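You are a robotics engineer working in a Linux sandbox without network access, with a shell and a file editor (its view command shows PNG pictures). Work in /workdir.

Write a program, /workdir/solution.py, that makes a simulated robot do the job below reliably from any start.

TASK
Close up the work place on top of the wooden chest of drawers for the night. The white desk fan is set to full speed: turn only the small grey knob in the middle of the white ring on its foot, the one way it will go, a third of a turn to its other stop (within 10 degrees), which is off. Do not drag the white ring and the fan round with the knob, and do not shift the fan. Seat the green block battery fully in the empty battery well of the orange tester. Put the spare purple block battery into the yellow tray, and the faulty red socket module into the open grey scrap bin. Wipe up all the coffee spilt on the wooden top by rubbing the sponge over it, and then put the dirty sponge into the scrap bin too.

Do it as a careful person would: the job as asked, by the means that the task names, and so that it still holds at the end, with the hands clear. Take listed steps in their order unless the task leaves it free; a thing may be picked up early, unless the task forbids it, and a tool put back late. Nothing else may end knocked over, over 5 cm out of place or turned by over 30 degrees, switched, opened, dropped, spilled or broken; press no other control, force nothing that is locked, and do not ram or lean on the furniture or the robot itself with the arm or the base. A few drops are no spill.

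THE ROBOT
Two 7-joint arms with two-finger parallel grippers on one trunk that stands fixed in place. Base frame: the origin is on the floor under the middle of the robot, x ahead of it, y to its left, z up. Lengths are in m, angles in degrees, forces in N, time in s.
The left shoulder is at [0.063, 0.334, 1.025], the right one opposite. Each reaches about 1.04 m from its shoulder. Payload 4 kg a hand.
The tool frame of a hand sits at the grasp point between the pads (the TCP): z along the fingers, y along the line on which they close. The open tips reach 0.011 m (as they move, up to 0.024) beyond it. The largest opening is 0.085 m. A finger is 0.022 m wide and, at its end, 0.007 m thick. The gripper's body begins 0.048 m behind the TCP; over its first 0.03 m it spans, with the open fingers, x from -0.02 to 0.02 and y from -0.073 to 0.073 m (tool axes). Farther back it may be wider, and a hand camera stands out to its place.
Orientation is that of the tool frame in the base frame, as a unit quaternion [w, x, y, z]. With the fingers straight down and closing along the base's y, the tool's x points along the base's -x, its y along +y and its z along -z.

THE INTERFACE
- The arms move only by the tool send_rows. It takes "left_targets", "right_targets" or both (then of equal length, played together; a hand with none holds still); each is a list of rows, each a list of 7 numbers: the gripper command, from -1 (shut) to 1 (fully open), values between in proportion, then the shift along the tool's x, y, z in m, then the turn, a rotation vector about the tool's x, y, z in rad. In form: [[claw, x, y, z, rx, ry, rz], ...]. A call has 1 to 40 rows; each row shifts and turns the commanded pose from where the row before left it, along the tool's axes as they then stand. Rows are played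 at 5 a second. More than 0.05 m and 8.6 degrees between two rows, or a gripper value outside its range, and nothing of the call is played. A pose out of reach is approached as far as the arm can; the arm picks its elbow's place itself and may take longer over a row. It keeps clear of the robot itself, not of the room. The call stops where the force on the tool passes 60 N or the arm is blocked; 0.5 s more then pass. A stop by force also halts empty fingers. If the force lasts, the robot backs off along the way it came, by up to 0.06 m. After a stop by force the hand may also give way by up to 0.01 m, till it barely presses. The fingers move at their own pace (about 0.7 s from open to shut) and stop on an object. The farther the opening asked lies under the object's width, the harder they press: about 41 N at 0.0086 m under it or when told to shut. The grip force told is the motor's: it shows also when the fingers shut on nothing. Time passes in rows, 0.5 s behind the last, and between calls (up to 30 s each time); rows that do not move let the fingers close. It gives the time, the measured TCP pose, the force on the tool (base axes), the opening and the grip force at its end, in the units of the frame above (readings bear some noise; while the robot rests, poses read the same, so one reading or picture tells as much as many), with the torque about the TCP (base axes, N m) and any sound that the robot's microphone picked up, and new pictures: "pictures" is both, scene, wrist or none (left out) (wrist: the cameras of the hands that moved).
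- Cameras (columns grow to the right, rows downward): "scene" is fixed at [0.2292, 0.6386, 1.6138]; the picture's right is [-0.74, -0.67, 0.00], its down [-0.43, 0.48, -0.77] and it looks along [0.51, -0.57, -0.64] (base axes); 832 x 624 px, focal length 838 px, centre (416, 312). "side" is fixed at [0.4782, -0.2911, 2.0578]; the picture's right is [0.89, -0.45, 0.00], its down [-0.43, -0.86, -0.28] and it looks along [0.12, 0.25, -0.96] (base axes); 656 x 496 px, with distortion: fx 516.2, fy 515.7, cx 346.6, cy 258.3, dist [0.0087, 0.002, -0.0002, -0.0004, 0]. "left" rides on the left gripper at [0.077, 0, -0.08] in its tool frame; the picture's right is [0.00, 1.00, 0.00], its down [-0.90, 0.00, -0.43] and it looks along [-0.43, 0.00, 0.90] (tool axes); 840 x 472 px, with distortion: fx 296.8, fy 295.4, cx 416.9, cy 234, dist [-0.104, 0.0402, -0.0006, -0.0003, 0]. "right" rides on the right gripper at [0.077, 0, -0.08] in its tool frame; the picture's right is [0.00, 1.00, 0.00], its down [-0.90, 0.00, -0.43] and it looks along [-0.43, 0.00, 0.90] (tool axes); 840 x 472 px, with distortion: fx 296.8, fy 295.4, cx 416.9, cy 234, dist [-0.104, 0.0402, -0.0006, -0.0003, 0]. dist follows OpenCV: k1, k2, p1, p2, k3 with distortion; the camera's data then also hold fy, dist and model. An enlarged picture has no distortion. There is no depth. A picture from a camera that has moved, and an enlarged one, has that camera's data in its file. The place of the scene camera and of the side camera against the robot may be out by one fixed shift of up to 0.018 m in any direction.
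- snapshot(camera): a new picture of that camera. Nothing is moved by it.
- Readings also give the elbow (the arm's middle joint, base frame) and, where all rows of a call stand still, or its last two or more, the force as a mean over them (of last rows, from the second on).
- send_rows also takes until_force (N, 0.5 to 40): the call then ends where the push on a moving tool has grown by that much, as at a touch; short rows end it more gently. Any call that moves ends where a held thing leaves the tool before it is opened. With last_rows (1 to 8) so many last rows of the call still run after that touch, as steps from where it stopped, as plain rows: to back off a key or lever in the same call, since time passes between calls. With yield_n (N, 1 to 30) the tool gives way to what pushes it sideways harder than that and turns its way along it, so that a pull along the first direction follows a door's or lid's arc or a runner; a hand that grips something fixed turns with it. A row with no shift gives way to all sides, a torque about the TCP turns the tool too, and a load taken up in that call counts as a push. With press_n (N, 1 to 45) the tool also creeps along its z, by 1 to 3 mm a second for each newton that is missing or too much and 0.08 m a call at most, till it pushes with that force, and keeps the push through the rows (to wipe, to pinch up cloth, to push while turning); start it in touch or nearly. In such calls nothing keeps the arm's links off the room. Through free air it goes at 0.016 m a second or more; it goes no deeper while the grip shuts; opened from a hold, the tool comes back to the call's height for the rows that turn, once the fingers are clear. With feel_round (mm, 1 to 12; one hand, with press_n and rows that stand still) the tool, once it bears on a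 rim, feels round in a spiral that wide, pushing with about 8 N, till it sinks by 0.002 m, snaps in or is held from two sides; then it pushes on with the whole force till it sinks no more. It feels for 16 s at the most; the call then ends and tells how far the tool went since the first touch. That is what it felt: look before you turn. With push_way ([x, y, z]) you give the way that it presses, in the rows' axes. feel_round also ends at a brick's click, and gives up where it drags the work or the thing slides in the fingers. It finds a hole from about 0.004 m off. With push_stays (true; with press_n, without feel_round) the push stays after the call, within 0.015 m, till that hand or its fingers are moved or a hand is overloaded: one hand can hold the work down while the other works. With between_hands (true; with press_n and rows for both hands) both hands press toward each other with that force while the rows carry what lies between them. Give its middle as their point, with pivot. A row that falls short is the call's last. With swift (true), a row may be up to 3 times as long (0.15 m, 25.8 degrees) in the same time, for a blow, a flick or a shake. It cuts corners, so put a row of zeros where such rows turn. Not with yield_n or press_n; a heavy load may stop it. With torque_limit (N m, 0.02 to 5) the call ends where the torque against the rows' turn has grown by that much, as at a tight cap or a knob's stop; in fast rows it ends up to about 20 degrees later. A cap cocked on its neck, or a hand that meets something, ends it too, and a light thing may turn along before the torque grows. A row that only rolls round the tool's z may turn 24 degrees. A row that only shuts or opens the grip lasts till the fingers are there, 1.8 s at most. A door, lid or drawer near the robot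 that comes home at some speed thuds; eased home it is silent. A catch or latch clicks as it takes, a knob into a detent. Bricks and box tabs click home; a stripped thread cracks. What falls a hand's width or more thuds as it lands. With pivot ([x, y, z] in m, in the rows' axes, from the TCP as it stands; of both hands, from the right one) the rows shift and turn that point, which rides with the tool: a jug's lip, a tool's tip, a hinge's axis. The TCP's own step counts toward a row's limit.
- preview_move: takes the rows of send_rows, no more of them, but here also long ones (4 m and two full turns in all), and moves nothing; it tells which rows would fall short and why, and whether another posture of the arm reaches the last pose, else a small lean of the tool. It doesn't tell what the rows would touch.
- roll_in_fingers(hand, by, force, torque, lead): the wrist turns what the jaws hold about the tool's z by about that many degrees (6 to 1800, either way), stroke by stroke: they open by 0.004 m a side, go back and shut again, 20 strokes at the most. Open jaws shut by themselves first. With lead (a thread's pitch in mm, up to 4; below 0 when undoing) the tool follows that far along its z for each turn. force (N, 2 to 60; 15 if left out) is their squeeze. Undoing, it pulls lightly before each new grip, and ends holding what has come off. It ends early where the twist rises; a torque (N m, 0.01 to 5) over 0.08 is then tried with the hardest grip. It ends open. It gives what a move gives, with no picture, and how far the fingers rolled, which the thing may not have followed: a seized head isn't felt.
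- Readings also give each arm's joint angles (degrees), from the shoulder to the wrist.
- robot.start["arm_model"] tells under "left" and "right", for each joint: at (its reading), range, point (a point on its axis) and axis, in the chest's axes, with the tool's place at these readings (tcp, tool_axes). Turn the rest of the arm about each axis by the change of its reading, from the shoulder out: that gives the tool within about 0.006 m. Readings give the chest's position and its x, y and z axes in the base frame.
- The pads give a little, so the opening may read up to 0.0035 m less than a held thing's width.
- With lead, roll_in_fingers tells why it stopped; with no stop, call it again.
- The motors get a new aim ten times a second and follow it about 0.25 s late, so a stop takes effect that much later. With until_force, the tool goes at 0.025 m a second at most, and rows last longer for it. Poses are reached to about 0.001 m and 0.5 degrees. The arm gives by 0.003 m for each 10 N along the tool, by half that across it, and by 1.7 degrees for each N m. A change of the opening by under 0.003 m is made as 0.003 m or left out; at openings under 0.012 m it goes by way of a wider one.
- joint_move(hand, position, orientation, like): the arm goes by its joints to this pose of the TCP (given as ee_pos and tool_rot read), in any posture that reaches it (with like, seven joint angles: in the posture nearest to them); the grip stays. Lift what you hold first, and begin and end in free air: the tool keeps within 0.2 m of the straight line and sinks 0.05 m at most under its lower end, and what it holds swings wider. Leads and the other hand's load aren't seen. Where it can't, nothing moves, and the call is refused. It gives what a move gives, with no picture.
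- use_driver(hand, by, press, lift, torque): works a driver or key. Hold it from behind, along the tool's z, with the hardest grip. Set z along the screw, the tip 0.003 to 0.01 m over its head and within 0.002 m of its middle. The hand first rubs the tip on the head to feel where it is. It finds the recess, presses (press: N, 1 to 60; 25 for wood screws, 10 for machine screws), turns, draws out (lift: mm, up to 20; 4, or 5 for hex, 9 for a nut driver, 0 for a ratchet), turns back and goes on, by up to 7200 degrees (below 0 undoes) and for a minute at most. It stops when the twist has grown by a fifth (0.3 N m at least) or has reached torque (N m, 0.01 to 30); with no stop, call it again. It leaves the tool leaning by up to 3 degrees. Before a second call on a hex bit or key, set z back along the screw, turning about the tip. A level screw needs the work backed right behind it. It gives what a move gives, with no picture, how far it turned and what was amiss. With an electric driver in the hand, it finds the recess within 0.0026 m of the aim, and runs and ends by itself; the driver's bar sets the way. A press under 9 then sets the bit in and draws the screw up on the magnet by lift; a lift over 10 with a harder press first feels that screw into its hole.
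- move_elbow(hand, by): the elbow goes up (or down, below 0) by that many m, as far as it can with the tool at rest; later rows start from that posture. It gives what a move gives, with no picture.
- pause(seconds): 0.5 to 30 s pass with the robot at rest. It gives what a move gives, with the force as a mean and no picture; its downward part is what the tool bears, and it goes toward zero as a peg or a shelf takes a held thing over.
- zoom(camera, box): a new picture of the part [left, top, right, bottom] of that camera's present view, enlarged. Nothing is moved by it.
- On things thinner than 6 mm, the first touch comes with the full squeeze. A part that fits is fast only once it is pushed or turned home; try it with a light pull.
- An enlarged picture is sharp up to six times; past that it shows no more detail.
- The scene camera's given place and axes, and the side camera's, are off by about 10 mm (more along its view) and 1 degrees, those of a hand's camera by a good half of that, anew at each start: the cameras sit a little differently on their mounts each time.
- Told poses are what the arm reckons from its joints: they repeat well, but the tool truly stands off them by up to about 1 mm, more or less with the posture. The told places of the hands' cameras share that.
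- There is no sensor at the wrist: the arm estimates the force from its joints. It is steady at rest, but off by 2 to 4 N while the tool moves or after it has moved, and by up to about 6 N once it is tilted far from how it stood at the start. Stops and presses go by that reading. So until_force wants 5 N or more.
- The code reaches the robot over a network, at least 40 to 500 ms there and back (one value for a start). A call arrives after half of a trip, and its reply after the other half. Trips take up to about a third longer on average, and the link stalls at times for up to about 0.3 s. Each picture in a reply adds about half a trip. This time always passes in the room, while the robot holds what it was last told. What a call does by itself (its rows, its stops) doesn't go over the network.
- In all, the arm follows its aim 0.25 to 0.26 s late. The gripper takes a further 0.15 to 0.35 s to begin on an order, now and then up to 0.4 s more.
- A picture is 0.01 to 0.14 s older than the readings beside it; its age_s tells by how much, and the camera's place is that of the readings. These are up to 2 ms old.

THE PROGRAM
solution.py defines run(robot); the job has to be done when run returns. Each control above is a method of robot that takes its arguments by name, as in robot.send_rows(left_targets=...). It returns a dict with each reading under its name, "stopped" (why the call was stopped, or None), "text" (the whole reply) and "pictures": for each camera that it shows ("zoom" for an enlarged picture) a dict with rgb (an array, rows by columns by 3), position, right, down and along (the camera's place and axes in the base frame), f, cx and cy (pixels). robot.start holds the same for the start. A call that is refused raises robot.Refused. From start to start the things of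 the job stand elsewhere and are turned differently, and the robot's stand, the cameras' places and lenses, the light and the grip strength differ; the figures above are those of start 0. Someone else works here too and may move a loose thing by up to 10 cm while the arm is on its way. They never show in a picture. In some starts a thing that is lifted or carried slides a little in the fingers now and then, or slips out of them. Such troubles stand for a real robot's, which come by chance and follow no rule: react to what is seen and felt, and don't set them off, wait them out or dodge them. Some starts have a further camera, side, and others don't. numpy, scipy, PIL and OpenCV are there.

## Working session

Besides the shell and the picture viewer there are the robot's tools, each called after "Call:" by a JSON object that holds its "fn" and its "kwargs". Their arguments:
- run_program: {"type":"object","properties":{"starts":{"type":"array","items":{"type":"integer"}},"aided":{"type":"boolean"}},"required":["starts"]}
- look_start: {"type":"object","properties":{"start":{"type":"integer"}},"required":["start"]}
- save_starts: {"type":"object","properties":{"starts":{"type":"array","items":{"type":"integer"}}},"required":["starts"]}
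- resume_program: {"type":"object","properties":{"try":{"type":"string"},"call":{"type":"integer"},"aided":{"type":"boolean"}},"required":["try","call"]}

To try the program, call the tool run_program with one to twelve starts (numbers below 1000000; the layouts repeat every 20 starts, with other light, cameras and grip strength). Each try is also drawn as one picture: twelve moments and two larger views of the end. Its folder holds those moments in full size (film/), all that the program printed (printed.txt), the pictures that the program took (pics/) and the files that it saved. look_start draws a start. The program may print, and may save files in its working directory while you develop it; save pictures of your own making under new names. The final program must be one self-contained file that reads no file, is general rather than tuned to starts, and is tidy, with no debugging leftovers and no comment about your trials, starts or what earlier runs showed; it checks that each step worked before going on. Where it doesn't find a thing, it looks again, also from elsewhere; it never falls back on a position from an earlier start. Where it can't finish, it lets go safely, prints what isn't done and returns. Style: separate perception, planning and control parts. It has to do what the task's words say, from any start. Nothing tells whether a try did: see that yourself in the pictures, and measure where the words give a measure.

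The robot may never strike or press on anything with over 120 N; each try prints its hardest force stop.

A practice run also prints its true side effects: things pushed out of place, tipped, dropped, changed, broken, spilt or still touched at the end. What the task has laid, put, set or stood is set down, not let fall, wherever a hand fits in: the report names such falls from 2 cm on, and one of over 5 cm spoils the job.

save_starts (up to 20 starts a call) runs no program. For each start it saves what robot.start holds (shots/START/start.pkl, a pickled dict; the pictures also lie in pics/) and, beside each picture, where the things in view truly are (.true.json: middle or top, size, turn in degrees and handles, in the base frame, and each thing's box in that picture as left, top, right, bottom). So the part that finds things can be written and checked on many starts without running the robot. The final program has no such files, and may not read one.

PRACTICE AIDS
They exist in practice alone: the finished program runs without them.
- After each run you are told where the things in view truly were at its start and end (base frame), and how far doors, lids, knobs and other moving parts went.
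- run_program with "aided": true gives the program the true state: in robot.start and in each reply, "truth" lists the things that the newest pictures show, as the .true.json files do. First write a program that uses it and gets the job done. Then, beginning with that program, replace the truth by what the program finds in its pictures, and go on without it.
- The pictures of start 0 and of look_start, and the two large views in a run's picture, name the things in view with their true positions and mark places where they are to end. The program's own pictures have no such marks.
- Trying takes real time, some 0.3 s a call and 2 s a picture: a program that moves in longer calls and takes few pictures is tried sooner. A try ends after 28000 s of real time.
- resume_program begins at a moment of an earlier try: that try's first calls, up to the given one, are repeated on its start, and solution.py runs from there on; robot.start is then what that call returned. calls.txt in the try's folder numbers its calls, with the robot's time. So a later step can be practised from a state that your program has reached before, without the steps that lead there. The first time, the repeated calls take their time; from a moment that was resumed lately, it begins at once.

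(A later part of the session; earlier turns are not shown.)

```bash
cd /workdir && cat src/e_job.py
```

```text
# ======================================================================================
# The job
# ======================================================================================

PARK = {'left': tool_pose((0.49, 0.42, 1.11), 180), 'right': tool_pose((0.49, -0.40, 1.11), 180)}
LOOKOUTS = {'left': [tool_pose((0.56, 0.12, 1.14), 180, 30), tool_pose((0.62, 0.12, 1.06), 80, 10),
                     tool_pose((0.76, 0.16, 1.14), 180, 42), tool_pose((0.66, 0.22, 1.06), 265, 22)],
            'right': [tool_pose((0.56, -0.12, 1.14), 180, 30), tool_pose((0.62, -0.02, 1.04), 100, 10),
                      tool_pose((0.66, -0.10, 1.04), 265, 20), tool_pose((0.53, -0.33, 1.02), 215, 20)]}
ATTEMPTS = 8
KNOB_TRAVEL = 120.0


class Observer:
    """Moves the hand cameras about and keeps the scene up to date."""

    def __init__(self, robot):
        readings = dict(robot.start)
        self.arms = {side: Arm(robot, side, readings) for side in SIDES}
        self.scene, self.tumbled, self.last_seen = None, set(), {}

    def parked(self, arm):
        return not differ(arm.aim, PARK[arm.side], 0.01, 5.0)

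    def park(self, arm):
        if self.parked(arm):
            return
        if self.scene:
            arm.travel(PARK[arm.side], self.scene)
        else:
            arm.follow([PARK[arm.side]])

    def use(self, side):
        """Parks the other arm and gives this one."""
        for arm in self.arms.values():
            if arm.side != side:
                self.park(arm)
        return self.arms[side]

    def survey(self):
        """Calibrates the hand cameras and finds everything on the top."""
        views = []
        for arm in self.arms.values():
            self.park(arm)
        for offset in ((0, 0, 0), (-0.02, 0.02, 0.0), (-0.02, 0.0, 0.02)):
            views = views[-8:]
            for side, lookouts in LOOKOUTS.items():
                arm = self.use(side)
                for lookout in lookouts:
                    arm.follow([shifted(lookout, offset)])
                    views.append(arm.look())
            scene = Scene(find_table(views, calibrate(views)))
            scene.fan = find_fan(views, scene.table)
            for kind in (BIN, TESTER, TRAY) + LOOSE:
                pose = locate(kind, views, scene.table, scene.poses)
                say('survey', kind.name, pose is not None and versus(kind, pose))
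                if pose is not None:
                    scene.poses[kind] = pose
            if scene.fan is not None and BIN in scene.poses:
                scene.clutter = find_clutter(views, scene.table, scene.hulls())
                scene.coffee = spill(find_coffee(views, scene.table, scene.hulls()))
                if TRAY in scene.poses:
                    scene.tray_contents = find_tray_contents(views, scene.poses[TRAY])
                self.scene = scene
                return
        raise Trouble('the fan and the scrap bin were not both found')

    def look_at(self, points, earlier=()):
        """A view of some points from a new place, by the laden hand or else the better placed one."""
        options = []
        for arm in [arm for arm in self.arms.values() if arm.load] or self.arms.values():
            beyond = self.scene.table.low[0] + 0.04 if arm.load else -np.inf
            option = vantage(arm.side, points, self.scene, arm.aim, arm.spheres(), arm.lens.past(arm.hidden()),
                             [view.eye for view in earlier], beyond)
            if option:
                options.append((option[0] + 0.006 * self.parked(arm), arm.side, option[1]))
        if not options:
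            return None
        _, side, pose = min(options, key=lambda option: option[0])
        arm = self.use(side)
        arm.travel(pose, self.scene)
        return arm.look()

    def explore(self, points):
        """Views that together show some points of the top, as far as they lie open."""
        scene, views = self.scene, []
        points = points[clearance(frame(points), np.array([[0, 0, 0.01, 0.008]]), scene.solids(['table'])) > 0]
        while len(points) and len(views) < 4:
            view = self.look_at(points, views)
            if view is None:
                break
            views.append(view)
            unseen = points[~view.without(scene.hulls()).shows(points)]
            say('explore', len(points), len(unseen))
            if len(unseen) == len(points):
                break
            points = unseen
        return views

    def search(self, kind):
        """Looks for a thing from several sides around where it was last, and then all over the top."""
        scene, table = self.scene, self.scene.table
        if kind in scene.poses:
            self.last_seen[kind] = scene.poses[kind][:3, 3] if kind is BIN else scene.poses.pop(kind)[:3, 3]
        places, views = ([self.last_seen[kind]] * 3 if kind in self.last_seen else []) + table.sections(), []
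        while places and len(views) < 14:
            view = self.look_at(table.around(places.pop(0), 0.1, kind.size[2]), views)
            if view is None:
                continue
            views.append(view)
            pose = locate(kind, views, table, scene.others(kind), kind in self.tumbled)
            say('search', kind.name, len(views), pose is not None and versus(kind, pose))
            if pose is not None and len(closest(views, pose[:3, 3], 2)) == 2:
                scene.poses[kind] = pose
                if kind is TRAY and PURPLE in scene.poses:
                    scene.tray_contents = find_tray_contents(views, pose)
                return pose
            if pose is not None:
                places.insert(0, pose[:3, 3])
        raise Trouble(f'the {kind.name} was not found')

    def need(self, kind):
        """The pose of a thing, which is looked for if it is not known."""
        return self.scene.poses[kind] if kind in self.scene.poses else self.search(kind)

    def update(self, kind, view):
        """Finds a thing anew in a view that should show it; tells whether it does."""
        scene = self.scene
        pose = relocate(kind, [view], scene.table, scene.others(kind), scene.poses[kind])
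        say('seen', kind.name, pose is not None and versus(kind, pose))
        if pose is not None:
            scene.poses[kind] = pose
        return pose is not None

    def notice_changes(self, view, busy_with):
        """Notes other things that a view shows in a new place; tells whether there are any."""
        scene, changed = self.scene, False
        for kind in [kind for kind in scene.poses if kind is not BIN and kind not in busy_with]:
            pose = locate(kind, [view], scene.table, scene.others(kind))
            if (pose is not None and length((pose - scene.poses[kind])[:2, 3]) > 0.02
                    and length(pose[:3, 3] - view.tool[:3, 3]) < 0.2 and view.shows(hull_of(pose, kind.size)).mean() > 0.7):
                say('NOTICED', kind.name, delta(pose, scene.poses[kind]), versus(kind, pose))
                scene.poses[kind], changed = pose, True
        return changed

    def glance(self):
        """A view by the hand that is at work, from where it stands."""
        return min(self.arms.values(), key=self.parked).look()

    def seen_in_bin(self, kind):
        container, views = self.scene.poses[BIN], [self.glance()]
        floor = carry(container, level_grid(-0.045, 0.035, ((-0.035, 0.036), (-0.07, 0.071))).reshape(-1, 3))
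        while not lies_in_bin(kind, views[-1], container):
            views.append(self.look_at(floor, views) if len(views) < 3 else None)
            if views[-1] is None:
                return False
        return True


class Handler(Observer):
    """Takes things and lays them down, checking each move."""

    def __init__(self, robot):
        super().__init__(robot)
        self.rested, self.close_up = None, None

    def holder(self, kind):
        return next((arm for arm in self.arms.values() if arm.load is kind), None)

    def take(self, goal, may_regrasp):
        """Picks a thing up for a goal; gives the arm and the transfer."""
        kind, scene, strict = goal.kind, self.scene, True
        for _ in range(ATTEMPTS):
            pose = self.need(kind)
            transfer = plan_transfer(goal, pose, scene, None, may_regrasp)
            say('plan', kind.name, describe(transfer))
            if transfer is None:
                del scene.poses[kind]
                raise Trouble(f'no way was found to take the {kind.name}')
            arm, grasp = self.use(transfer.grasp.side), transfer.grasp
            if self.approach(arm, kind, grasp, strict) and arm.close_on(kind, grasp.made(arm.pose, scene.poses[kind])):
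                self.rested = scene.poses.pop(kind)
                self.last_seen[kind] = self.rested[:3, 3]
                if kind is GREEN:
                    self.close_up = self.look_at_load(arm), arm.grasp.held
                arm.move(shifted(arm.aim, 0.012 * Z), 0.006)
                arm.move(within_reach(arm.side, shifted(arm.aim, 0.03 * lift_way(arm.aim))), 0.01)
                return arm, transfer
            say('MISSED', kind.name, arm.opening)
            arm.set_opening(grasp.width + grasp.room)
            arm.withdraw(scene.table)
            if not self.update(kind, arm.look()):
                self.search(kind)
            stayed = not moved(scene.poses[kind], pose, 0.006, 8.0)
            if stayed and not strict:
                scene.shunned.append(grasp.tool(pose))
            strict = not stayed
        raise Trouble(f'the {kind.name} could not be taken')

    def approach(self, arm, kind, grasp, strict):
        """Brings the open fingers round a thing, looking on the way; fails if it has been moved.

        If strict, it also fails where a picture does not show the thing well.
        """
        scene, planned = self.scene, self.scene.poses[kind]

        def still_there(view):
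            return (self.update(kind, view) or not strict) and not differ(scene.poses[kind], planned, 0.006, 8.0)

        arm.asked = min(grasp.width + grasp.room, FULL_OPENING)
        arm.travel(within_reach(arm.side, backed(grasp.tool(planned), HOVER)), scene)
        view = arm.look()
        if not still_there(view) or strict and self.notice_changes(view, [kind]):
            return False
        arm.move(backed(grasp.tool(scene.poses[kind]), 0.03))
        if not still_there(arm.look()) or arm.feel(grasp.tool(scene.poses[kind])):
            return False
        return still_there(arm.look()) and not differ(arm.pose, grasp.tool(scene.poses[kind]), 0.004, 6.0)

    @staticmethod
    def look_at_load(arm):
        return arm.zoom(arm.look(), hull_of(arm.pose @ arm.grasp.held, arm.load.size))

    def fetch(self, goal):
        """Gets a thing into a hand so that it suits its goal; gives the arm and the transfer."""
        for regrasps in range(4):
            arm = self.holder(goal.kind)
            if arm:
                transfer = plan_transfer(goal, self.rested, self.scene, arm.grasp, not regrasps)
                transfer = transfer or plan_set_down(goal.kind, self.rested, self.scene, arm.grasp)
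                say('plan on', describe(transfer))
            else:
                arm, transfer = self.take(goal, not regrasps)
            if transfer.goal is goal:
                return arm, transfer
            self.deliver(arm, transfer)
        raise Trouble(f'no suitable grip on the {goal.kind.name} was found')

    def line_up(self, arm, transfer):
        """Looks at the goal from above; gives the release, or None if the plan no longer fits."""
        scene, goal = self.scene, transfer.goal
        arm.travel(within_reach(arm.side, backed(transfer.release.entry, goal.stand_off)), scene)
        view = arm.look()
        changed = self.notice_changes(view, [goal.container])
        if goal.container is None:
            return None if changed else transfer.release
        planned = scene.poses[goal.container]
        if not self.update(goal.container, view):
            if moved(self.search(goal.container), planned, 0.012, 6.0):
                return None
        elif goal.container is TESTER:
            top = hull_of(scene.poses[TESTER], TESTER.size)[1::2]
            scene.poses[TESTER] = sharpen(TESTER, scene.poses[TESTER], [arm.zoom(view, top)])[0]
            say('zoomed', versus(TESTER, scene.poses[TESTER]))
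        if goal.container is TESTER:
            arm.travel(transfer.release.entry, scene)
            arm.grasp = replace(arm.grasp, held=find_held(GREEN, *self.close_up, self.look_at_load(arm)))
            say('held', true_held(arm))
        elif not changed and not moved(scene.poses[goal.container], planned, 0.004, 2.0):
            return transfer.release
        return goal.releases(arm.side, [arm.grasp], self.rested, scene)[0]

    def deliver(self, arm, transfer):
        """Sets the thing in the hand down as planned, or keeps it if the way is not free."""
        scene, goal = self.scene, transfer.goal
        release = self.line_up(arm, transfer)
        if release is None:
            return
        arm.travel(release.entry, scene)
        if goal.container is TESTER:
            arrived = self.enter_well(arm, release.pose)
        else:
            arm.feel(release.pose)
            arrived = arm.pose[2, 3] - release.pose[2, 3] < goal.leeway(release)
        say('release', arrived, delta(arm.pose, release.pose), 'fall', round(release.fall * 1000), true_low(goal.kind))
        if arrived:
            scene.poses[goal.kind] = shifted(arm.pose @ arm.grasp.held, (release.pose - arm.pose)[2, 3] * Z)
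            arm.let_go(goal.room)
        else:
            scene.shunned.append(release.pose)
        arm.move(release.entry, 0.015)
        say('after', true_low(goal.kind))

    def enter_well(self, arm, target):
        """Feels the battery into the mouth of the well and draws it clear of the contacts."""
        axes = self.scene.poses[TESTER][:3, :3]
        for offset in [np.zeros(3), *circle(0.0018, 0.0, 4), *circle(0.003, 0.0, 6)]:
            inside = shifted(target, axes @ offset)
            over = shifted(inside, 0.009 * Z)
            if not arm.feel(over):
                arm.settle(over, 0.0004)
                arm.feel(inside, 7.0)
            say('well', offset * 1000, delta(arm.pose, target))
            if arm.pose[2, 3] < target[2, 3] + 0.003:
                arm.move(shifted(arm.aim, 0.0012 * axes[:, 0]))
                return True
            arm.move(shifted(arm.aim, 0.005 * Z))
        return False

    def lost(self, kind):
        """Gets the hand clear after a slip and notes where to look for the thing."""
        for arm in self.arms.values():
            if not self.parked(arm):
                self.last_seen[kind] = (arm.pose @ arm.grasp.held)[:3, 3]
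                arm.let_go(RELEASE_ROOM)
                arm.withdraw(self.scene.table)
        self.tumbled.add(kind)

    def bring(self, goal, arrived):
        """Brings a thing to its goal, and again until arrived(kind) finds it there."""
        for _ in range(ATTEMPTS):
            try:
                self.need(goal.container)
                if not self.holder(goal.kind) and arrived(goal.kind):
                    return
                self.deliver(*self.fetch(goal))
            except Slipped:
                say('SLIP', goal.kind.name, true_low(goal.kind))
                self.lost(goal.kind)
        raise Trouble(f'the {goal.kind.name} did not get into the {goal.container.name}')

    def regroup(self):
        """Frees the hands from what they touch, so that a step can be begun anew."""
        for arm in self.arms.values():
            if arm.gripping and not arm.load:
                arm.set_opening(arm.opening + 0.02)
            if self.scene:
                arm.withdraw(self.scene.table)

    def free_hands(self):
        """Lays whatever is still held on a free spot of the top."""
        for arm in self.arms.values():
            for _ in range(3):
                if arm.load:
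                    self.deliver(arm, plan_set_down(arm.load, self.rested, self.scene, arm.grasp))

    def stand_clear(self):
        for arm in self.arms.values():
            self.park(arm)


class Job(Handler):
    """The steps of the task."""

    def __init__(self, robot):
        super().__init__(robot)
        self.full_speed = None

    # ---- The fan ----

    def switch_fan_off(self):
        scene = self.scene
        arm = self.use('right' if scene.fan[1, 3] < 0 else 'left')
        centre = scene.fan[:3, 3] + KNOB_HEIGHT * Z
        azimuth = heading(centre - SHOULDER[arm.side])
        gate = tool_pose(centre - 0.16 * direction(azimuth) + 0.137 * Z, azimuth + 180, 25, azimuth)
        if length(arm.aim[:3, 3] - centre) > 0.12:
            arm.travel(gate, scene)
        for attempt in range(ATTEMPTS):
            arm.follow([at_knob(centre, azimuth + (0, -12, 12)[attempt % 3] * (attempt > 1), 0.08)])
            arm.set_opening(FULL_OPENING)
            knob = fit_knob([arm.zoom(arm.look(), centre + circle(0.03, 0.0))], centre)
            if knob is None:
                continue
            centre, fin = knob[:3, 3], heading(knob[:, 0])
            if self.full_speed is None:
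                self.full_speed = fin
                error = wrap(fin + KNOB_TRAVEL - heading(scene.fan[:, 0]), 180.0)
                scene.fan = turned(shifted(scene.fan, centre - scene.fan[:3, 3] - KNOB_HEIGHT * Z), np.clip(error, -15, 15))
            left = KNOB_TRAVEL / 2 - wrap(fin - self.full_speed - KNOB_TRAVEL / 2, 180.0)
            say('knob', centre, fin, left, heading(scene.fan[:, 0]))
            if left < 6.0:
                arm.follow([gate])
                return
            strokes = int(np.ceil(left / 65.0))
            for _ in range(strokes):
                self.turn_knob(arm, centre, (left - 3.0) / strokes)
        raise Trouble('the knob was not seen at its other stop')

    def turn_knob(self, arm, centre, angle):
        """Grips the knob from the side, above the white ring, and swings round its axis."""
        first = heading(self.scene.fan[:, 0]) - 30.0
        arm.set_opening(2 * KNOB_RADIUS + 0.023)
        arm.follow([at_knob(centre, first, 0.05)])
        arm.move(at_knob(centre, first), 0.01)
        arm.set_opening(2 * KNOB_RADIUS - 0.002)
        if arm.gripping and abs(arm.opening - 2 * KNOB_RADIUS) < 0.005:
            arm.play([at_knob(centre, first + turn) for turn in np.linspace(0, angle, int(angle / 3) + 2)[1:]])
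        arm.set_opening(2 * KNOB_RADIUS + 0.023)
        arm.move(backed(arm.aim, 0.05))

    # ---- The batteries and the module ----

    def seat_battery(self):
        self.bring(IntoWell(GREEN), self.seated)

    def seated(self, kind):
        """Presses on both ends of the battery, and eases a raised end into the well."""
        scene = self.scene
        well = scene.poses[TESTER] @ WELL
        if length((self.need(kind) - well)[:2, 3]) > 0.012:
            return False
        side, touches = plan_touches(carry(well, [(x, 0, kind.size[2] / 2) for x in (-0.016, 0.016)]), scene)
        arm = self.use(side)
        arm.withdraw(scene.table)
        arm.set_opening(0.0)
        for sideways in (0.0, 0.003, -0.003, None):
            heights = [self.probe(arm, touch) for touch in touches]
            say('probe', np.array(heights) * 1000, true_low(GREEN))
            if np.abs(heights).max() < 0.003 and np.ptp(heights) < 0.002:
                scene.poses[kind] = well
                arm.withdraw(scene.table)
                arm.set_opening(FULL_OPENING)
                return True
            if sideways is None or max(heights) < -0.003:
                break
            high = int(np.argmax(heights))
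            self.probe(arm, touches[high], well[:3, :3] @ (0.005 * (1 - 2 * high), sideways, 0.0))
        arm.withdraw(scene.table)
        arm.set_opening(FULL_OPENING)
        self.tumbled.add(kind)
        self.search(kind)
        return False

    def probe(self, arm, touch, drag=None):
        """Presses down with the fingertips and may drag them; gives how much too high they touched."""
        arm.travel(shifted(touch, 0.022 * Z), self.scene)
        height = arm.pose[2, 3] - touch[2, 3] if arm.feel(shifted(touch, -0.008 * Z)) else -0.008
        if drag is not None:
            arm.move(shifted(arm.aim, -0.0015 * Z))
            arm.move(shifted(arm.aim, drag), 0.002)
        arm.move(shifted(arm.aim, (touch[2, 3] + 0.022 - arm.aim[2, 3]) * Z), 0.008)
        return height

    def store_spare(self):
        self.bring(IntoTray(PURPLE), self.in_tray)

    def in_tray(self, kind):
        tray = self.scene.poses[TRAY]
        if within(tray, TRAY.size, self.need(kind)[None, :3, 3])[0] and not self.update(kind, self.glance()):
            self.search(kind)
        return within(tray, TRAY.size, hull_of(self.scene.poses[kind], kind.size)).all()

    def scrap_module(self):
        self.bring(IntoBin(MODULE), self.in_bin)

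    def in_bin(self, kind):
        def over_bin(place, margin=0.0):
            return within(poses[BIN], BIN.size, place[None], margin)[0]

        poses = self.scene.poses
        if kind in poses and over_bin(poses[kind][:3, 3]):
            self.last_seen[kind] = poses.pop(kind)[:3, 3]
        if kind not in poses and over_bin(self.last_seen.get(kind, poses[BIN][:3, 3]), 0.1) and self.seen_in_bin(kind):
            return True
        return over_bin(self.need(kind)[:3, 3])

    # ---- The coffee ----

    def wipe_up_coffee(self):
        scene, table = self.scene, self.scene.table
        for section in table.sections():
            if not len(scene.coffee):
                scene.coffee = spill(find_coffee(self.explore(table.around(section, 0.1)), table, scene.hulls()))
        if not len(scene.coffee):
            raise Trouble('no coffee was found')
        area = table.near(scene.coffee, 0.04)
        for _ in range(ATTEMPTS):
            try:
                self.rub(self.holder(SPONGE) or self.fetch(ForWiping(SPONGE))[0])
                views = self.explore(area)
            except Slipped:
                say('SLIP', 'sponge', true_low(SPONGE))
                self.lost(SPONGE)
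                continue
            if not views:
                raise Trouble('the wiped place could not be looked at')
            wet = [patch for patch in find_coffee(views, table, scene.hulls())
                   if length(area - patch.mean(axis=0)).min() < 0.015]
            say('coffee left', [(len(patch), patch.mean(axis=0).round(3)) for patch in wet])
            scene.coffee = np.vstack([np.zeros((0, 3))] + wet)
            if not wet:
                return
        raise Trouble('some coffee is left')

    def rub(self, arm):
        """Rubs the sponge to and fro over the coffee."""
        scene = self.scene
        strokes, _ = plan_strokes(arm.side, arm.grasp, self.rested, scene.coffee[::2], scene)
        say('strokes', len(strokes), _)
        if not strokes:
            self.free_hands()
        for start, end in strokes:
            arm.travel(shifted(start, 0.025 * Z), scene)
            arm.feel(shifted(start, -0.004 * Z), 12.0)
            say('press', round(1000 * (arm.pose[2, 3] - start[2, 3]), 1), arm.readings[arm.side + '_wrist_force'])
            start, end = (shifted(pose, (arm.aim[2, 3] - pose[2, 3]) * Z) for pose in (start, end))
            arm.move(end, 0.015)
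            arm.move(start, 0.015)
            arm.move(shifted(start, 0.03 * Z))

    def scrap_sponge(self):
        self.bring(IntoBin(SPONGE), self.in_bin)


def carry_out(robot, job, step):
    """Tries a step up to three times; gives what went wrong, or None."""
    fault = None
    for _ in range(3):
        try:
            if fault:
                job.regroup()
            step()
            return None
        except (Trouble, robot.Refused) as trouble:
            say('TROUBLE', trouble)
            fault = trouble
    return fault


def run(robot):
    job = Job(robot)
    steps = {'switch the fan off': job.switch_fan_off,
             'seat the green battery in the tester': job.seat_battery,
             'put the purple battery into the tray': job.store_spare,
             'put the red module into the scrap bin': job.scrap_module,
             'wipe up the coffee': job.wipe_up_coffee,
             'put the sponge into the scrap bin': job.scrap_sponge}
    blind = carry_out(robot, job, job.survey)
    for name, step in steps.items():
        say('=====', name)
        fault = blind or carry_out(robot, job, step)
        if fault:
            print(f'Not done: {name} ({fault}).')
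            carry_out(robot, job, job.regroup)
            carry_out(robot, job, job.free_hands)
    fault = carry_out(robot, job, job.stand_clear)
    if fault:
        print(f'Not done: take the hands away ({fault}).')
```

```bash
cd /workdir && cat src/a_geometry.py src/b1_views.py
```

```text
"""Close up the work place: fan off, batteries and module put away, coffee wiped up.

The file has five parts: geometry, perception, planning, control and the job itself.
Lengths are in metres, angles in degrees and forces in newtons. A pose is a 4 x 4 matrix.
"""
import copy
import itertools
from dataclasses import dataclass, field, replace

import cv2
import numpy as np
from scipy.ndimage import gaussian_filter, gaussian_filter1d, minimum_filter1d
from scipy.optimize import least_squares
from scipy.spatial.transform import Rotation

# ======================================================================================
# Geometry
# ======================================================================================

X, Y, Z = np.eye(3)
FINGERS_DOWN = np.diag([-1.0, 1.0, -1.0])
FULL_OPENING = 0.0853


class Trouble(Exception):
    """A step could not be carried out."""


class Slipped(Trouble):
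    """A thing has left the fingers before they were opened."""


def spin(axis, degrees):
    """Rotation matrix about an axis; a stack of them for an array of angles."""
    return Rotation.from_rotvec(np.radians(degrees)[..., None] * axis).as_matrix()


def frame(position=(0.0, 0.0, 0.0), rotation=np.eye(3)):
    position = np.asarray(position, float)
    pose = np.zeros(np.broadcast_shapes(position.shape[:-1], rotation.shape[:-2]) + (4, 4))
    pose[..., :3, :3], pose[..., :3, 3], pose[..., 3, 3] = rotation, position, 1.0
    return pose


def upright(x, y, z, yaw=0.0):
    return frame((x, y, z), spin(Z, yaw))


def inverse(pose):
    return np.linalg.inv(pose)


def carry(pose, points):
    """Points given in a frame, as seen from outside it."""
    return np.asarray(points) @ np.swapaxes(pose[..., :3, :3], -1, -2) + pose[..., None, :3, 3]


def shifted(pose, offset):
    return frame(pose[..., :3, 3] + offset, pose[..., :3, :3])


def turned(pose, yaw):
    """A pose turned on the spot about the vertical."""
    return frame(pose[..., :3, 3], spin(Z, yaw) @ pose[..., :3, :3])


def backed(pose, distance):
    """A tool pose drawn back along its fingers."""
    return shifted(pose, -np.asarray(distance)[..., None] * pose[..., :3, 2])


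def heading(vector):
    return np.degrees(np.arctan2(vector[..., 1], vector[..., 0]))


def direction(degrees):
    angle = np.radians(degrees)
    return np.stack([np.cos(angle), np.sin(angle), np.zeros_like(angle)], -1)


def wrap(degrees, period=360.0):
    return (degrees + period / 2) % period - period / 2


def length(vector):
    return np.linalg.norm(vector, axis=-1)


def angle_between(pose, other):
    return np.degrees(Rotation.from_matrix(pose[:3, :3].T @ other[:3, :3]).magnitude())


def differ(pose, other, distance, angle):
    return length(pose[:3, 3] - other[:3, 3]) > distance or angle_between(pose, other) > angle


def moved(pose, other, distance, angle):
    """Like differ, for things whose two ends may be mixed up."""
    return differ(pose, other, distance, angle) and differ(turned(pose, 180.0), other, distance, angle)


def tool_pose(position, yaw, lean=0.0, toward=0.0):
    """Fingers down and turned by yaw, then leant so that they point toward a heading."""
    return frame(position, spin(direction(toward - 90.0), lean) @ spin(Z, yaw) @ FINGERS_DOWN)


def yaw_and_tilt(pose):
    """Splits a tool pose into its yaw and the rotation vector of its lean."""
    fingers = pose[..., :3, 2]
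    axis = np.cross(-Z, fingers)
    sine = np.maximum(length(axis), 1e-9)
    tilt = axis * (np.arctan2(sine, -fingers[..., 2]) / sine)[..., None]
    level = Rotation.from_rotvec(-tilt).as_matrix() @ pose[..., :3, :3] @ FINGERS_DOWN
    return heading(level[..., 0]), tilt


def box_corners(low, high):
    return np.array(list(itertools.product(*zip(low, high))))


def hull_of(pose, size):
    """The corners of a box that is centred on a pose."""
    return carry(pose, box_corners(-np.array(size) / 2, np.array(size) / 2))


def within(pose, size, points, margin=0.0):
    """Which points lie over the footprint of a box."""
    return (np.abs(carry(inverse(pose), points)[..., :2]) < np.array(size[:2]) / 2 + margin).all(axis=-1)


def circle(radius, height, count=24):
    return radius * direction(np.arange(count) * 360.0 / count) + height * Z


SHOULDER = {'left': np.array([0.06, 0.33, 1.0247]), 'right': np.array([0.06, -0.33, 1.0247])}
UPPER_ARM, FOREARM, WRIST_TO_TCP = 0.4208, 0.3143, 0.3095
REACH = 0.726


def fingertip(opening):
    """How far the fingertips reach beyond the TCP at an opening."""
    return np.sqrt(0.05715 ** 2 - (opening / 2 - 0.006) ** 2) - 0.03285


def wrist_offset(side, pose):
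    return pose[..., :3, 3] - WRIST_TO_TCP * pose[..., :3, 2] - SHOULDER[side]


def elbow_offset(side, pose):
    """The elbow at its highest, from the shoulder."""
    wrist = wrist_offset(side, pose)
    span = length(wrist)[..., None]
    along = wrist / span
    up = Z - along[..., 2:] * along
    cosine = np.clip((UPPER_ARM ** 2 + span ** 2 - FOREARM ** 2) / (2 * UPPER_ARM * span), -1, 1)
    return UPPER_ARM * (cosine * along + np.sqrt(1 - cosine ** 2) * up / length(up)[..., None])


def winding(side, pose):
    """The tool's yaw counted from the arm's plane; the wrist's stop lies at 0 and 360."""
    return (yaw_and_tilt(pose)[0] - heading(wrist_offset(side, pose))) % 360.0


def interpolate(side, start, end, step=0.04, turn=7.5):
    """Poses from start (left out) to end that turn the wrist the way it can go."""
    (_, tilt0), (_, tilt1) = yaw_and_tilt(start), yaw_and_tilt(end)
    yaw0, yaw1 = (heading(wrist_offset(side, p)) + winding(side, p) for p in (start, end))
    shift = end[:3, 3] - start[:3, 3]
    swing = np.hypot(yaw1 - yaw0, np.degrees(length(tilt1 - tilt0))) * 1.1
    count = int(max(1, np.ceil(length(shift) / step), np.ceil(swing / turn)))
    share = np.arange(1, count + 1)[:, None] / count
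    tilt = Rotation.from_rotvec(tilt0 + share * (tilt1 - tilt0)).as_matrix()
    return frame(start[:3, 3] + share * shift,
                 tilt @ spin(Z, yaw0 + share[:, 0] * (yaw1 - yaw0)) @ FINGERS_DOWN)


# ======================================================================================
# Perception
# ======================================================================================

TABLE_GUESS = 0.84
SEARCH_AREA = (0.46, 1.12), (-0.68, 0.68)
WOOD = np.array([190.0, 155.0, 110.0])


def pose_of(reading, side):
    w, x, y, z = reading[side + '_tool_rot']
    return frame(reading[side + '_ee_pos'], Rotation.from_quat([x, y, z, w]).as_matrix())


def camera_axes(picture):
    axes = np.column_stack([picture['right'], picture['down'], picture['along']])
    return Rotation.from_matrix(axes).as_matrix()


class Mount:
    """Where a hand camera sits in its tool frame: as told, and as calibrated."""

    def __init__(self, start, side):
        picture = start['pictures'][side]
        self.told = inverse(pose_of(start, side)) @ frame(picture['position'], camera_axes(picture))
        self.pose = self.told


class View:
    """A picture of a hand camera, with its geometry and its colours balanced on the wood."""

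    def __init__(self, picture, position, mount, hidden, gains=None):
        """hidden lists convex bodies, in the tool frame, that stand in the camera's way."""
        self.rgb, self.mount = np.ascontiguousarray(picture['rgb']), mount
        self.tool = frame(position, camera_axes(picture) @ mount.told[:3, :3].T)
        self.focal = np.array([picture['f'], picture.get('fy', picture['f'])])
        self.centre = np.array([picture['cx'], picture['cy']])
        self.dist = np.array(picture.get('dist', np.zeros(5)), float)
        self.open = self._unhidden(hidden)
        self.gains = self._balance() if gains is None else gains
        self.colour = cv2.GaussianBlur(self.rgb.astype(np.float32), (0, 0), 0.6) * self.gains
        self.hue, self.sat, self.val = cv2.split(cv2.cvtColor(self.colour / 255, cv2.COLOR_RGB2HSV))

    @property
    def camera(self):
        return self.tool @ self.mount.pose

    @property
    def eye(self):
        return self.camera[:3, 3]

    def flat(self, points):
        """Points on the camera's unit image plane."""
        local = carry(inverse(self.camera), points)
        return local[..., :2] / np.maximum(local[..., 2:], 1e-3)

    def pixels(self, points):
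        flat = np.clip(self.flat(points), -30, 30)
        x, y = flat[..., 0], flat[..., 1]
        k1, k2, p1, p2, k3 = self.dist
        r2 = np.minimum(x * x + y * y, 4.0)
        scale = 1 + r2 * (k1 + r2 * (k2 + r2 * k3))
        bent = np.stack([x * scale + 2 * p1 * x * y + p2 * (r2 + 2 * x * x),
                         y * scale + 2 * p2 * x * y + p1 * (r2 + 2 * y * y)], -1)
        return bent * self.focal + self.centre

    def unbend(self, pixels):
        """Pixels on the camera's unit image plane."""
        bent = ((np.asarray(pixels, float) - self.centre) / self.focal).reshape(-1, 1, 2)
        return cv2.undistortPointsIter(bent, np.eye(3), self.dist, None, None, (3, 20, 1e-7))[:, 0]

    def onto(self, pixels, height):
        """Where the rays through pixels meet a level plane."""
        return meet_level(self.camera, self.unbend(pixels), height)

    def sample(self, image, points):
        at = self.pixels(points).astype(np.float32)
        rows = at.reshape(-1, at.shape[-2], 2)
        values = cv2.remap(image, rows[..., 0], rows[..., 1], cv2.INTER_LINEAR)
        return values.reshape(at.shape[:-1] + image.shape[2:])

    def shows(self, points):
        return self.sample(self.open, points) == 255

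    def region(self, points, margin=0.0):
        """The pixels that the hull of some points covers, widened by a margin."""
        mask = np.zeros(self.open.shape, np.uint8)
        depths = carry(inverse(self.camera), points)[:, 2]
        if (depths > 0.02).sum() > 2:
            hull = cv2.convexHull(self.flat(points[depths > 0.02]).astype(np.float32))[:, 0]
            rim = np.linspace(hull, np.roll(hull, 1, axis=0), 5).reshape(-1, 1, 2)
            rim = (rim + margin / max(depths.mean(), 0.05) * circle(1.0, 0.0, 12)[:, :2]).reshape(-1, 2)
            outline = self.pixels(carry(self.camera, np.column_stack([rim, np.ones(len(rim))])))
            cv2.fillConvexPoly(mask, cv2.convexHull(np.clip(outline, -9000, 9000).astype(np.int32)), 1)
        return mask > 0

    def without(self, hulls, margin=0.003):
        """The same view with some convex bodies blanked out."""
        view = copy.copy(self)
        view.open = self.open.copy()
        for points in hulls:
            view.open[self.region(points, margin)] = 0
        return view

    def past(self, hidden):
        """A test of which points of the tool frame the camera shows well past some bodies."""
        clear = cv2.erode(self._unhidden(hidden), disc(12))
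        return lambda points: self.sample(clear, carry(self.tool, points)) == 255

    def _unhidden(self, hidden):
        """255 where neither the picture's border nor the hand is in the way."""
        mask = np.zeros(self.rgb.shape[:2], np.uint8)
        mask[2:-2, 2:-2] = 255
        for part in hidden:
            between = np.linspace(part[:, None], part[None, :], 6).reshape(-1, 3)
            outline = np.clip(self.pixels(carry(self.tool, between)), -5000, 5000)
            cv2.fillConvexPoly(mask, cv2.convexHull(outline.astype(np.int32)), 0)
        return mask

    def _balance(self):
        points = level_grid(TABLE_GUESS, 0.008)
        rgb = self.sample(self.rgb, points)[self.shows(points)].astype(np.float32)
        red, green, blue = rgb.T
        wood = (red > 1.03 * green) & (red < 1.55 * green) & (green > 1.1 * blue) & (green < 2 * blue)
        if wood.sum() < 30:
            return np.ones(3, np.float32)
        return (WOOD / np.median(rgb[wood], axis=0)).astype(np.float32)


def hand_outline(opening):
    """Convex parts that cover what the camera sees of its own hand, in the tool frame."""
    half, tip = opening / 2, fingertip(opening)
    pad = box_corners((-0.0125, half - 0.0015, tip - 0.04), (0.0125, half + 0.009, tip + 0.001))
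    back = box_corners((-0.012, half + 0.006, tip - 0.03), (0.012, half + 0.016, tip - 0.01))
    knuckle = box_corners((-0.019, half + 0.002, tip - 0.056), (0.019, half + 0.031, tip - 0.044))
    root = box_corners((-0.02, 0.0, -0.08), (0.021, 0.062, -0.06))
    finger = [np.vstack([pad, back]), np.vstack([back, knuckle]), np.vstack([knuckle, root])]
    return finger + [part * (1, -1, 1) for part in finger]


def meet_level(camera, flat, height):
    rays = np.column_stack([flat, np.ones(len(flat))]) @ camera[:3, :3].T
    return camera[:3, 3] + rays * (height - camera[2, 3]) / np.minimum(rays[:, 2:], -1e-3)


def level_grid(height, step, area=SEARCH_AREA):
    xs, ys = (np.arange(low, high, step) for low, high in area)
    return np.stack(np.meshgrid(xs, ys, [height], indexing='ij'), -1)[:, :, 0]


def disc(radius):
    return cv2.getStructuringElement(cv2.MORPH_ELLIPSE, (2 * radius + 1,) * 2)


# ---- Hand-eye calibration on the grain of the wood ----

GRAIN_STEP = 0.001


def grain_map(view, grid):
    """The table's fine texture as seen from above, and where the view gives it sharply."""
    grey = np.log(view.sample(cv2.cvtColor(view.colour, cv2.COLOR_RGB2GRAY), grid) + 10)
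    grain = cv2.GaussianBlur(grey, (0, 0), 0.9) - cv2.GaussianBlur(grey, (0, 0), 6)
    on_table = view.sample((is_wood(view) | is_coffee(view)).astype(np.float32), grid)
    usable = view.shows(grid) & (length(grid - view.eye) < 0.56)
    usable = cv2.erode(usable.astype(np.uint8), np.ones((31, 31)))
    return grain, usable & (cv2.blur(on_table, (29, 29)) > 0.93)


def match_grain(first, second, half=14, reach=20):
    """Pairs of map cells that show the same patch of wood."""
    (grain, usable), (other, other_usable) = first, second
    both = np.zeros_like(usable)
    inner = (slice(half + reach + 1, -half - reach - 1),) * 2
    both[inner] = (usable & other_usable)[inner]
    spots = cv2.goodFeaturesToTrack(np.clip(grain, -0.08, 0.08), 160, 0.02, 12, mask=both, blockSize=13)
    pairs = []
    for column, row in ([] if spots is None else spots[:, 0].astype(int)):
        def cut(image, size):
            return image[row - size:row + size + 1, column - size:column + size + 1]
        score = cv2.matchTemplate(cut(other, half + reach), cut(grain, half), cv2.TM_CCOEFF_NORMED)
        i, j = np.unravel_index(score.argmax(), score.shape)
        if score[i, j] < 0.65 or min(i, j) < 1 or max(i, j) >= 2 * reach:
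            continue
        s = score[i - 1:i + 2, j - 1:j + 2]
        mixed = (s[2, 2] + s[0, 0] - s[0, 2] - s[2, 0]) / 4
        curve = [[s[2, 1] + s[0, 1] - 2 * s[1, 1], mixed], [mixed, s[1, 2] + s[1, 0] - 2 * s[1, 1]]]
        peak = -np.linalg.pinv(curve) @ [(s[2, 1] - s[0, 1]) / 2, (s[1, 2] - s[1, 0]) / 2]
        if np.abs(peak).max() < 1:
            pairs.append([(row, column), (row + i - reach + peak[0], column + j - reach + peak[1])])
    return np.array(pairs).reshape(-1, 2, 2)


def calibrate(views):
    """Corrects the mounts so that all views agree on the wood; gives the table's height."""
    grid = level_grid(TABLE_GUESS, GRAIN_STEP)
    maps = [grain_map(view, grid) for view in views]
    matches = []
    for pair in itertools.combinations(range(len(views)), 2):
        cells = match_grain(maps[pair[0]], maps[pair[1]])
        if len(cells) > 5:
            points = grid[0, 0] + GRAIN_STEP * np.pad(cells, ((0, 0), (0, 0), (0, 1)))
            matches.append([(k, views[k].flat(points[:, n])) for n, k in enumerate(pair)])
    if len(matches) < 4:
        raise Trouble('the cameras could not be calibrated on the wood')
    mounts = list(dict.fromkeys(view.mount for view in views))
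    spread = np.concatenate([[0.003]] + [[0.005] * 3 + [0.015] * 3] * len(mounts)
                            + [[0.0004] * 3 + [0.001] * 3] * len(views))

    def unpack(x):
        steps = (x * spread)[1:].reshape(-1, 6)
        steps = frame(steps[:, :3], Rotation.from_rotvec(steps[:, 3:]).as_matrix())
        return (TABLE_GUESS + x[0] * spread[0],
                {mount: mount.told @ step for mount, step in zip(mounts, steps)}, steps[len(mounts):])

    def gaps(x):
        height, poses, errors = unpack(x)
        cameras = [view.tool @ error @ poses[view.mount] for view, error in zip(views, errors)]
        return np.vstack([(meet_level(cameras[i], a, height) - meet_level(cameras[j], b, height))[:, :2]
                          * 0.6 / (cameras[i][2, 3] + cameras[j][2, 3] - 2 * height)
                          for (i, a), (j, b) in matches])

    x = np.zeros(len(spread))
    for scale in (0.008, 0.003, 0.0012, 0.0006, 0.0004):
        weights = 1 / (1 + (length(gaps(x))[:, None] / scale) ** 2) / 0.0004
        x = least_squares(lambda x: np.append(gaps(x) * weights, x), x, max_nfev=3).x
    height, poses, _ = unpack(x)
    for mount in mounts:
        mount.pose = poses[mount]
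    return height


# ---- Colours ----

def hue_in(view, low, high):
    return (view.hue - low) % 360 < (high - low) % 360


def is_wood(view):
    least = np.clip(0.62 - 0.6 * view.val, 0.12, 0.32)
    return hue_in(view, 22, 55) & (view.sat > least) & (view.sat < 0.6)


def is_coffee(view):
    return hue_in(view, 14, 38) & (view.sat > 0.6) & (view.val < 0.62)


def is_orange(view):
    return hue_in(view, 16, 32) & (view.sat > 0.6)


def is_yellow(view):
    return hue_in(view, 41, 64) & (view.sat > 0.66)


def is_red(view):
    return hue_in(view, -25, 19) & (view.sat > 0.3)


def is_green(view):
    return hue_in(view, 70, 185) & (view.sat > 0.22)


def is_blue_green(view):
    return hue_in(view, 108, 185) & (view.sat > 0.2)


def is_purple(view):
    return hue_in(view, 245, 358) & (view.sat > 0.18) & (view.sat < 0.62 + (view.hue < 330))


def is_black(view):
    return (view.sat < 0.4) & (view.val < 0.45)


def is_white(view):
    return (view.sat < 0.24) & (view.val > 0.45)


def is_grey(view):
    wall = hue_in(view, 80, 150) & (view.sat > 0.11) & (view.val > 0.33)
    return (view.sat < 0.3) & (view.val < 0.75) & ~wall
```

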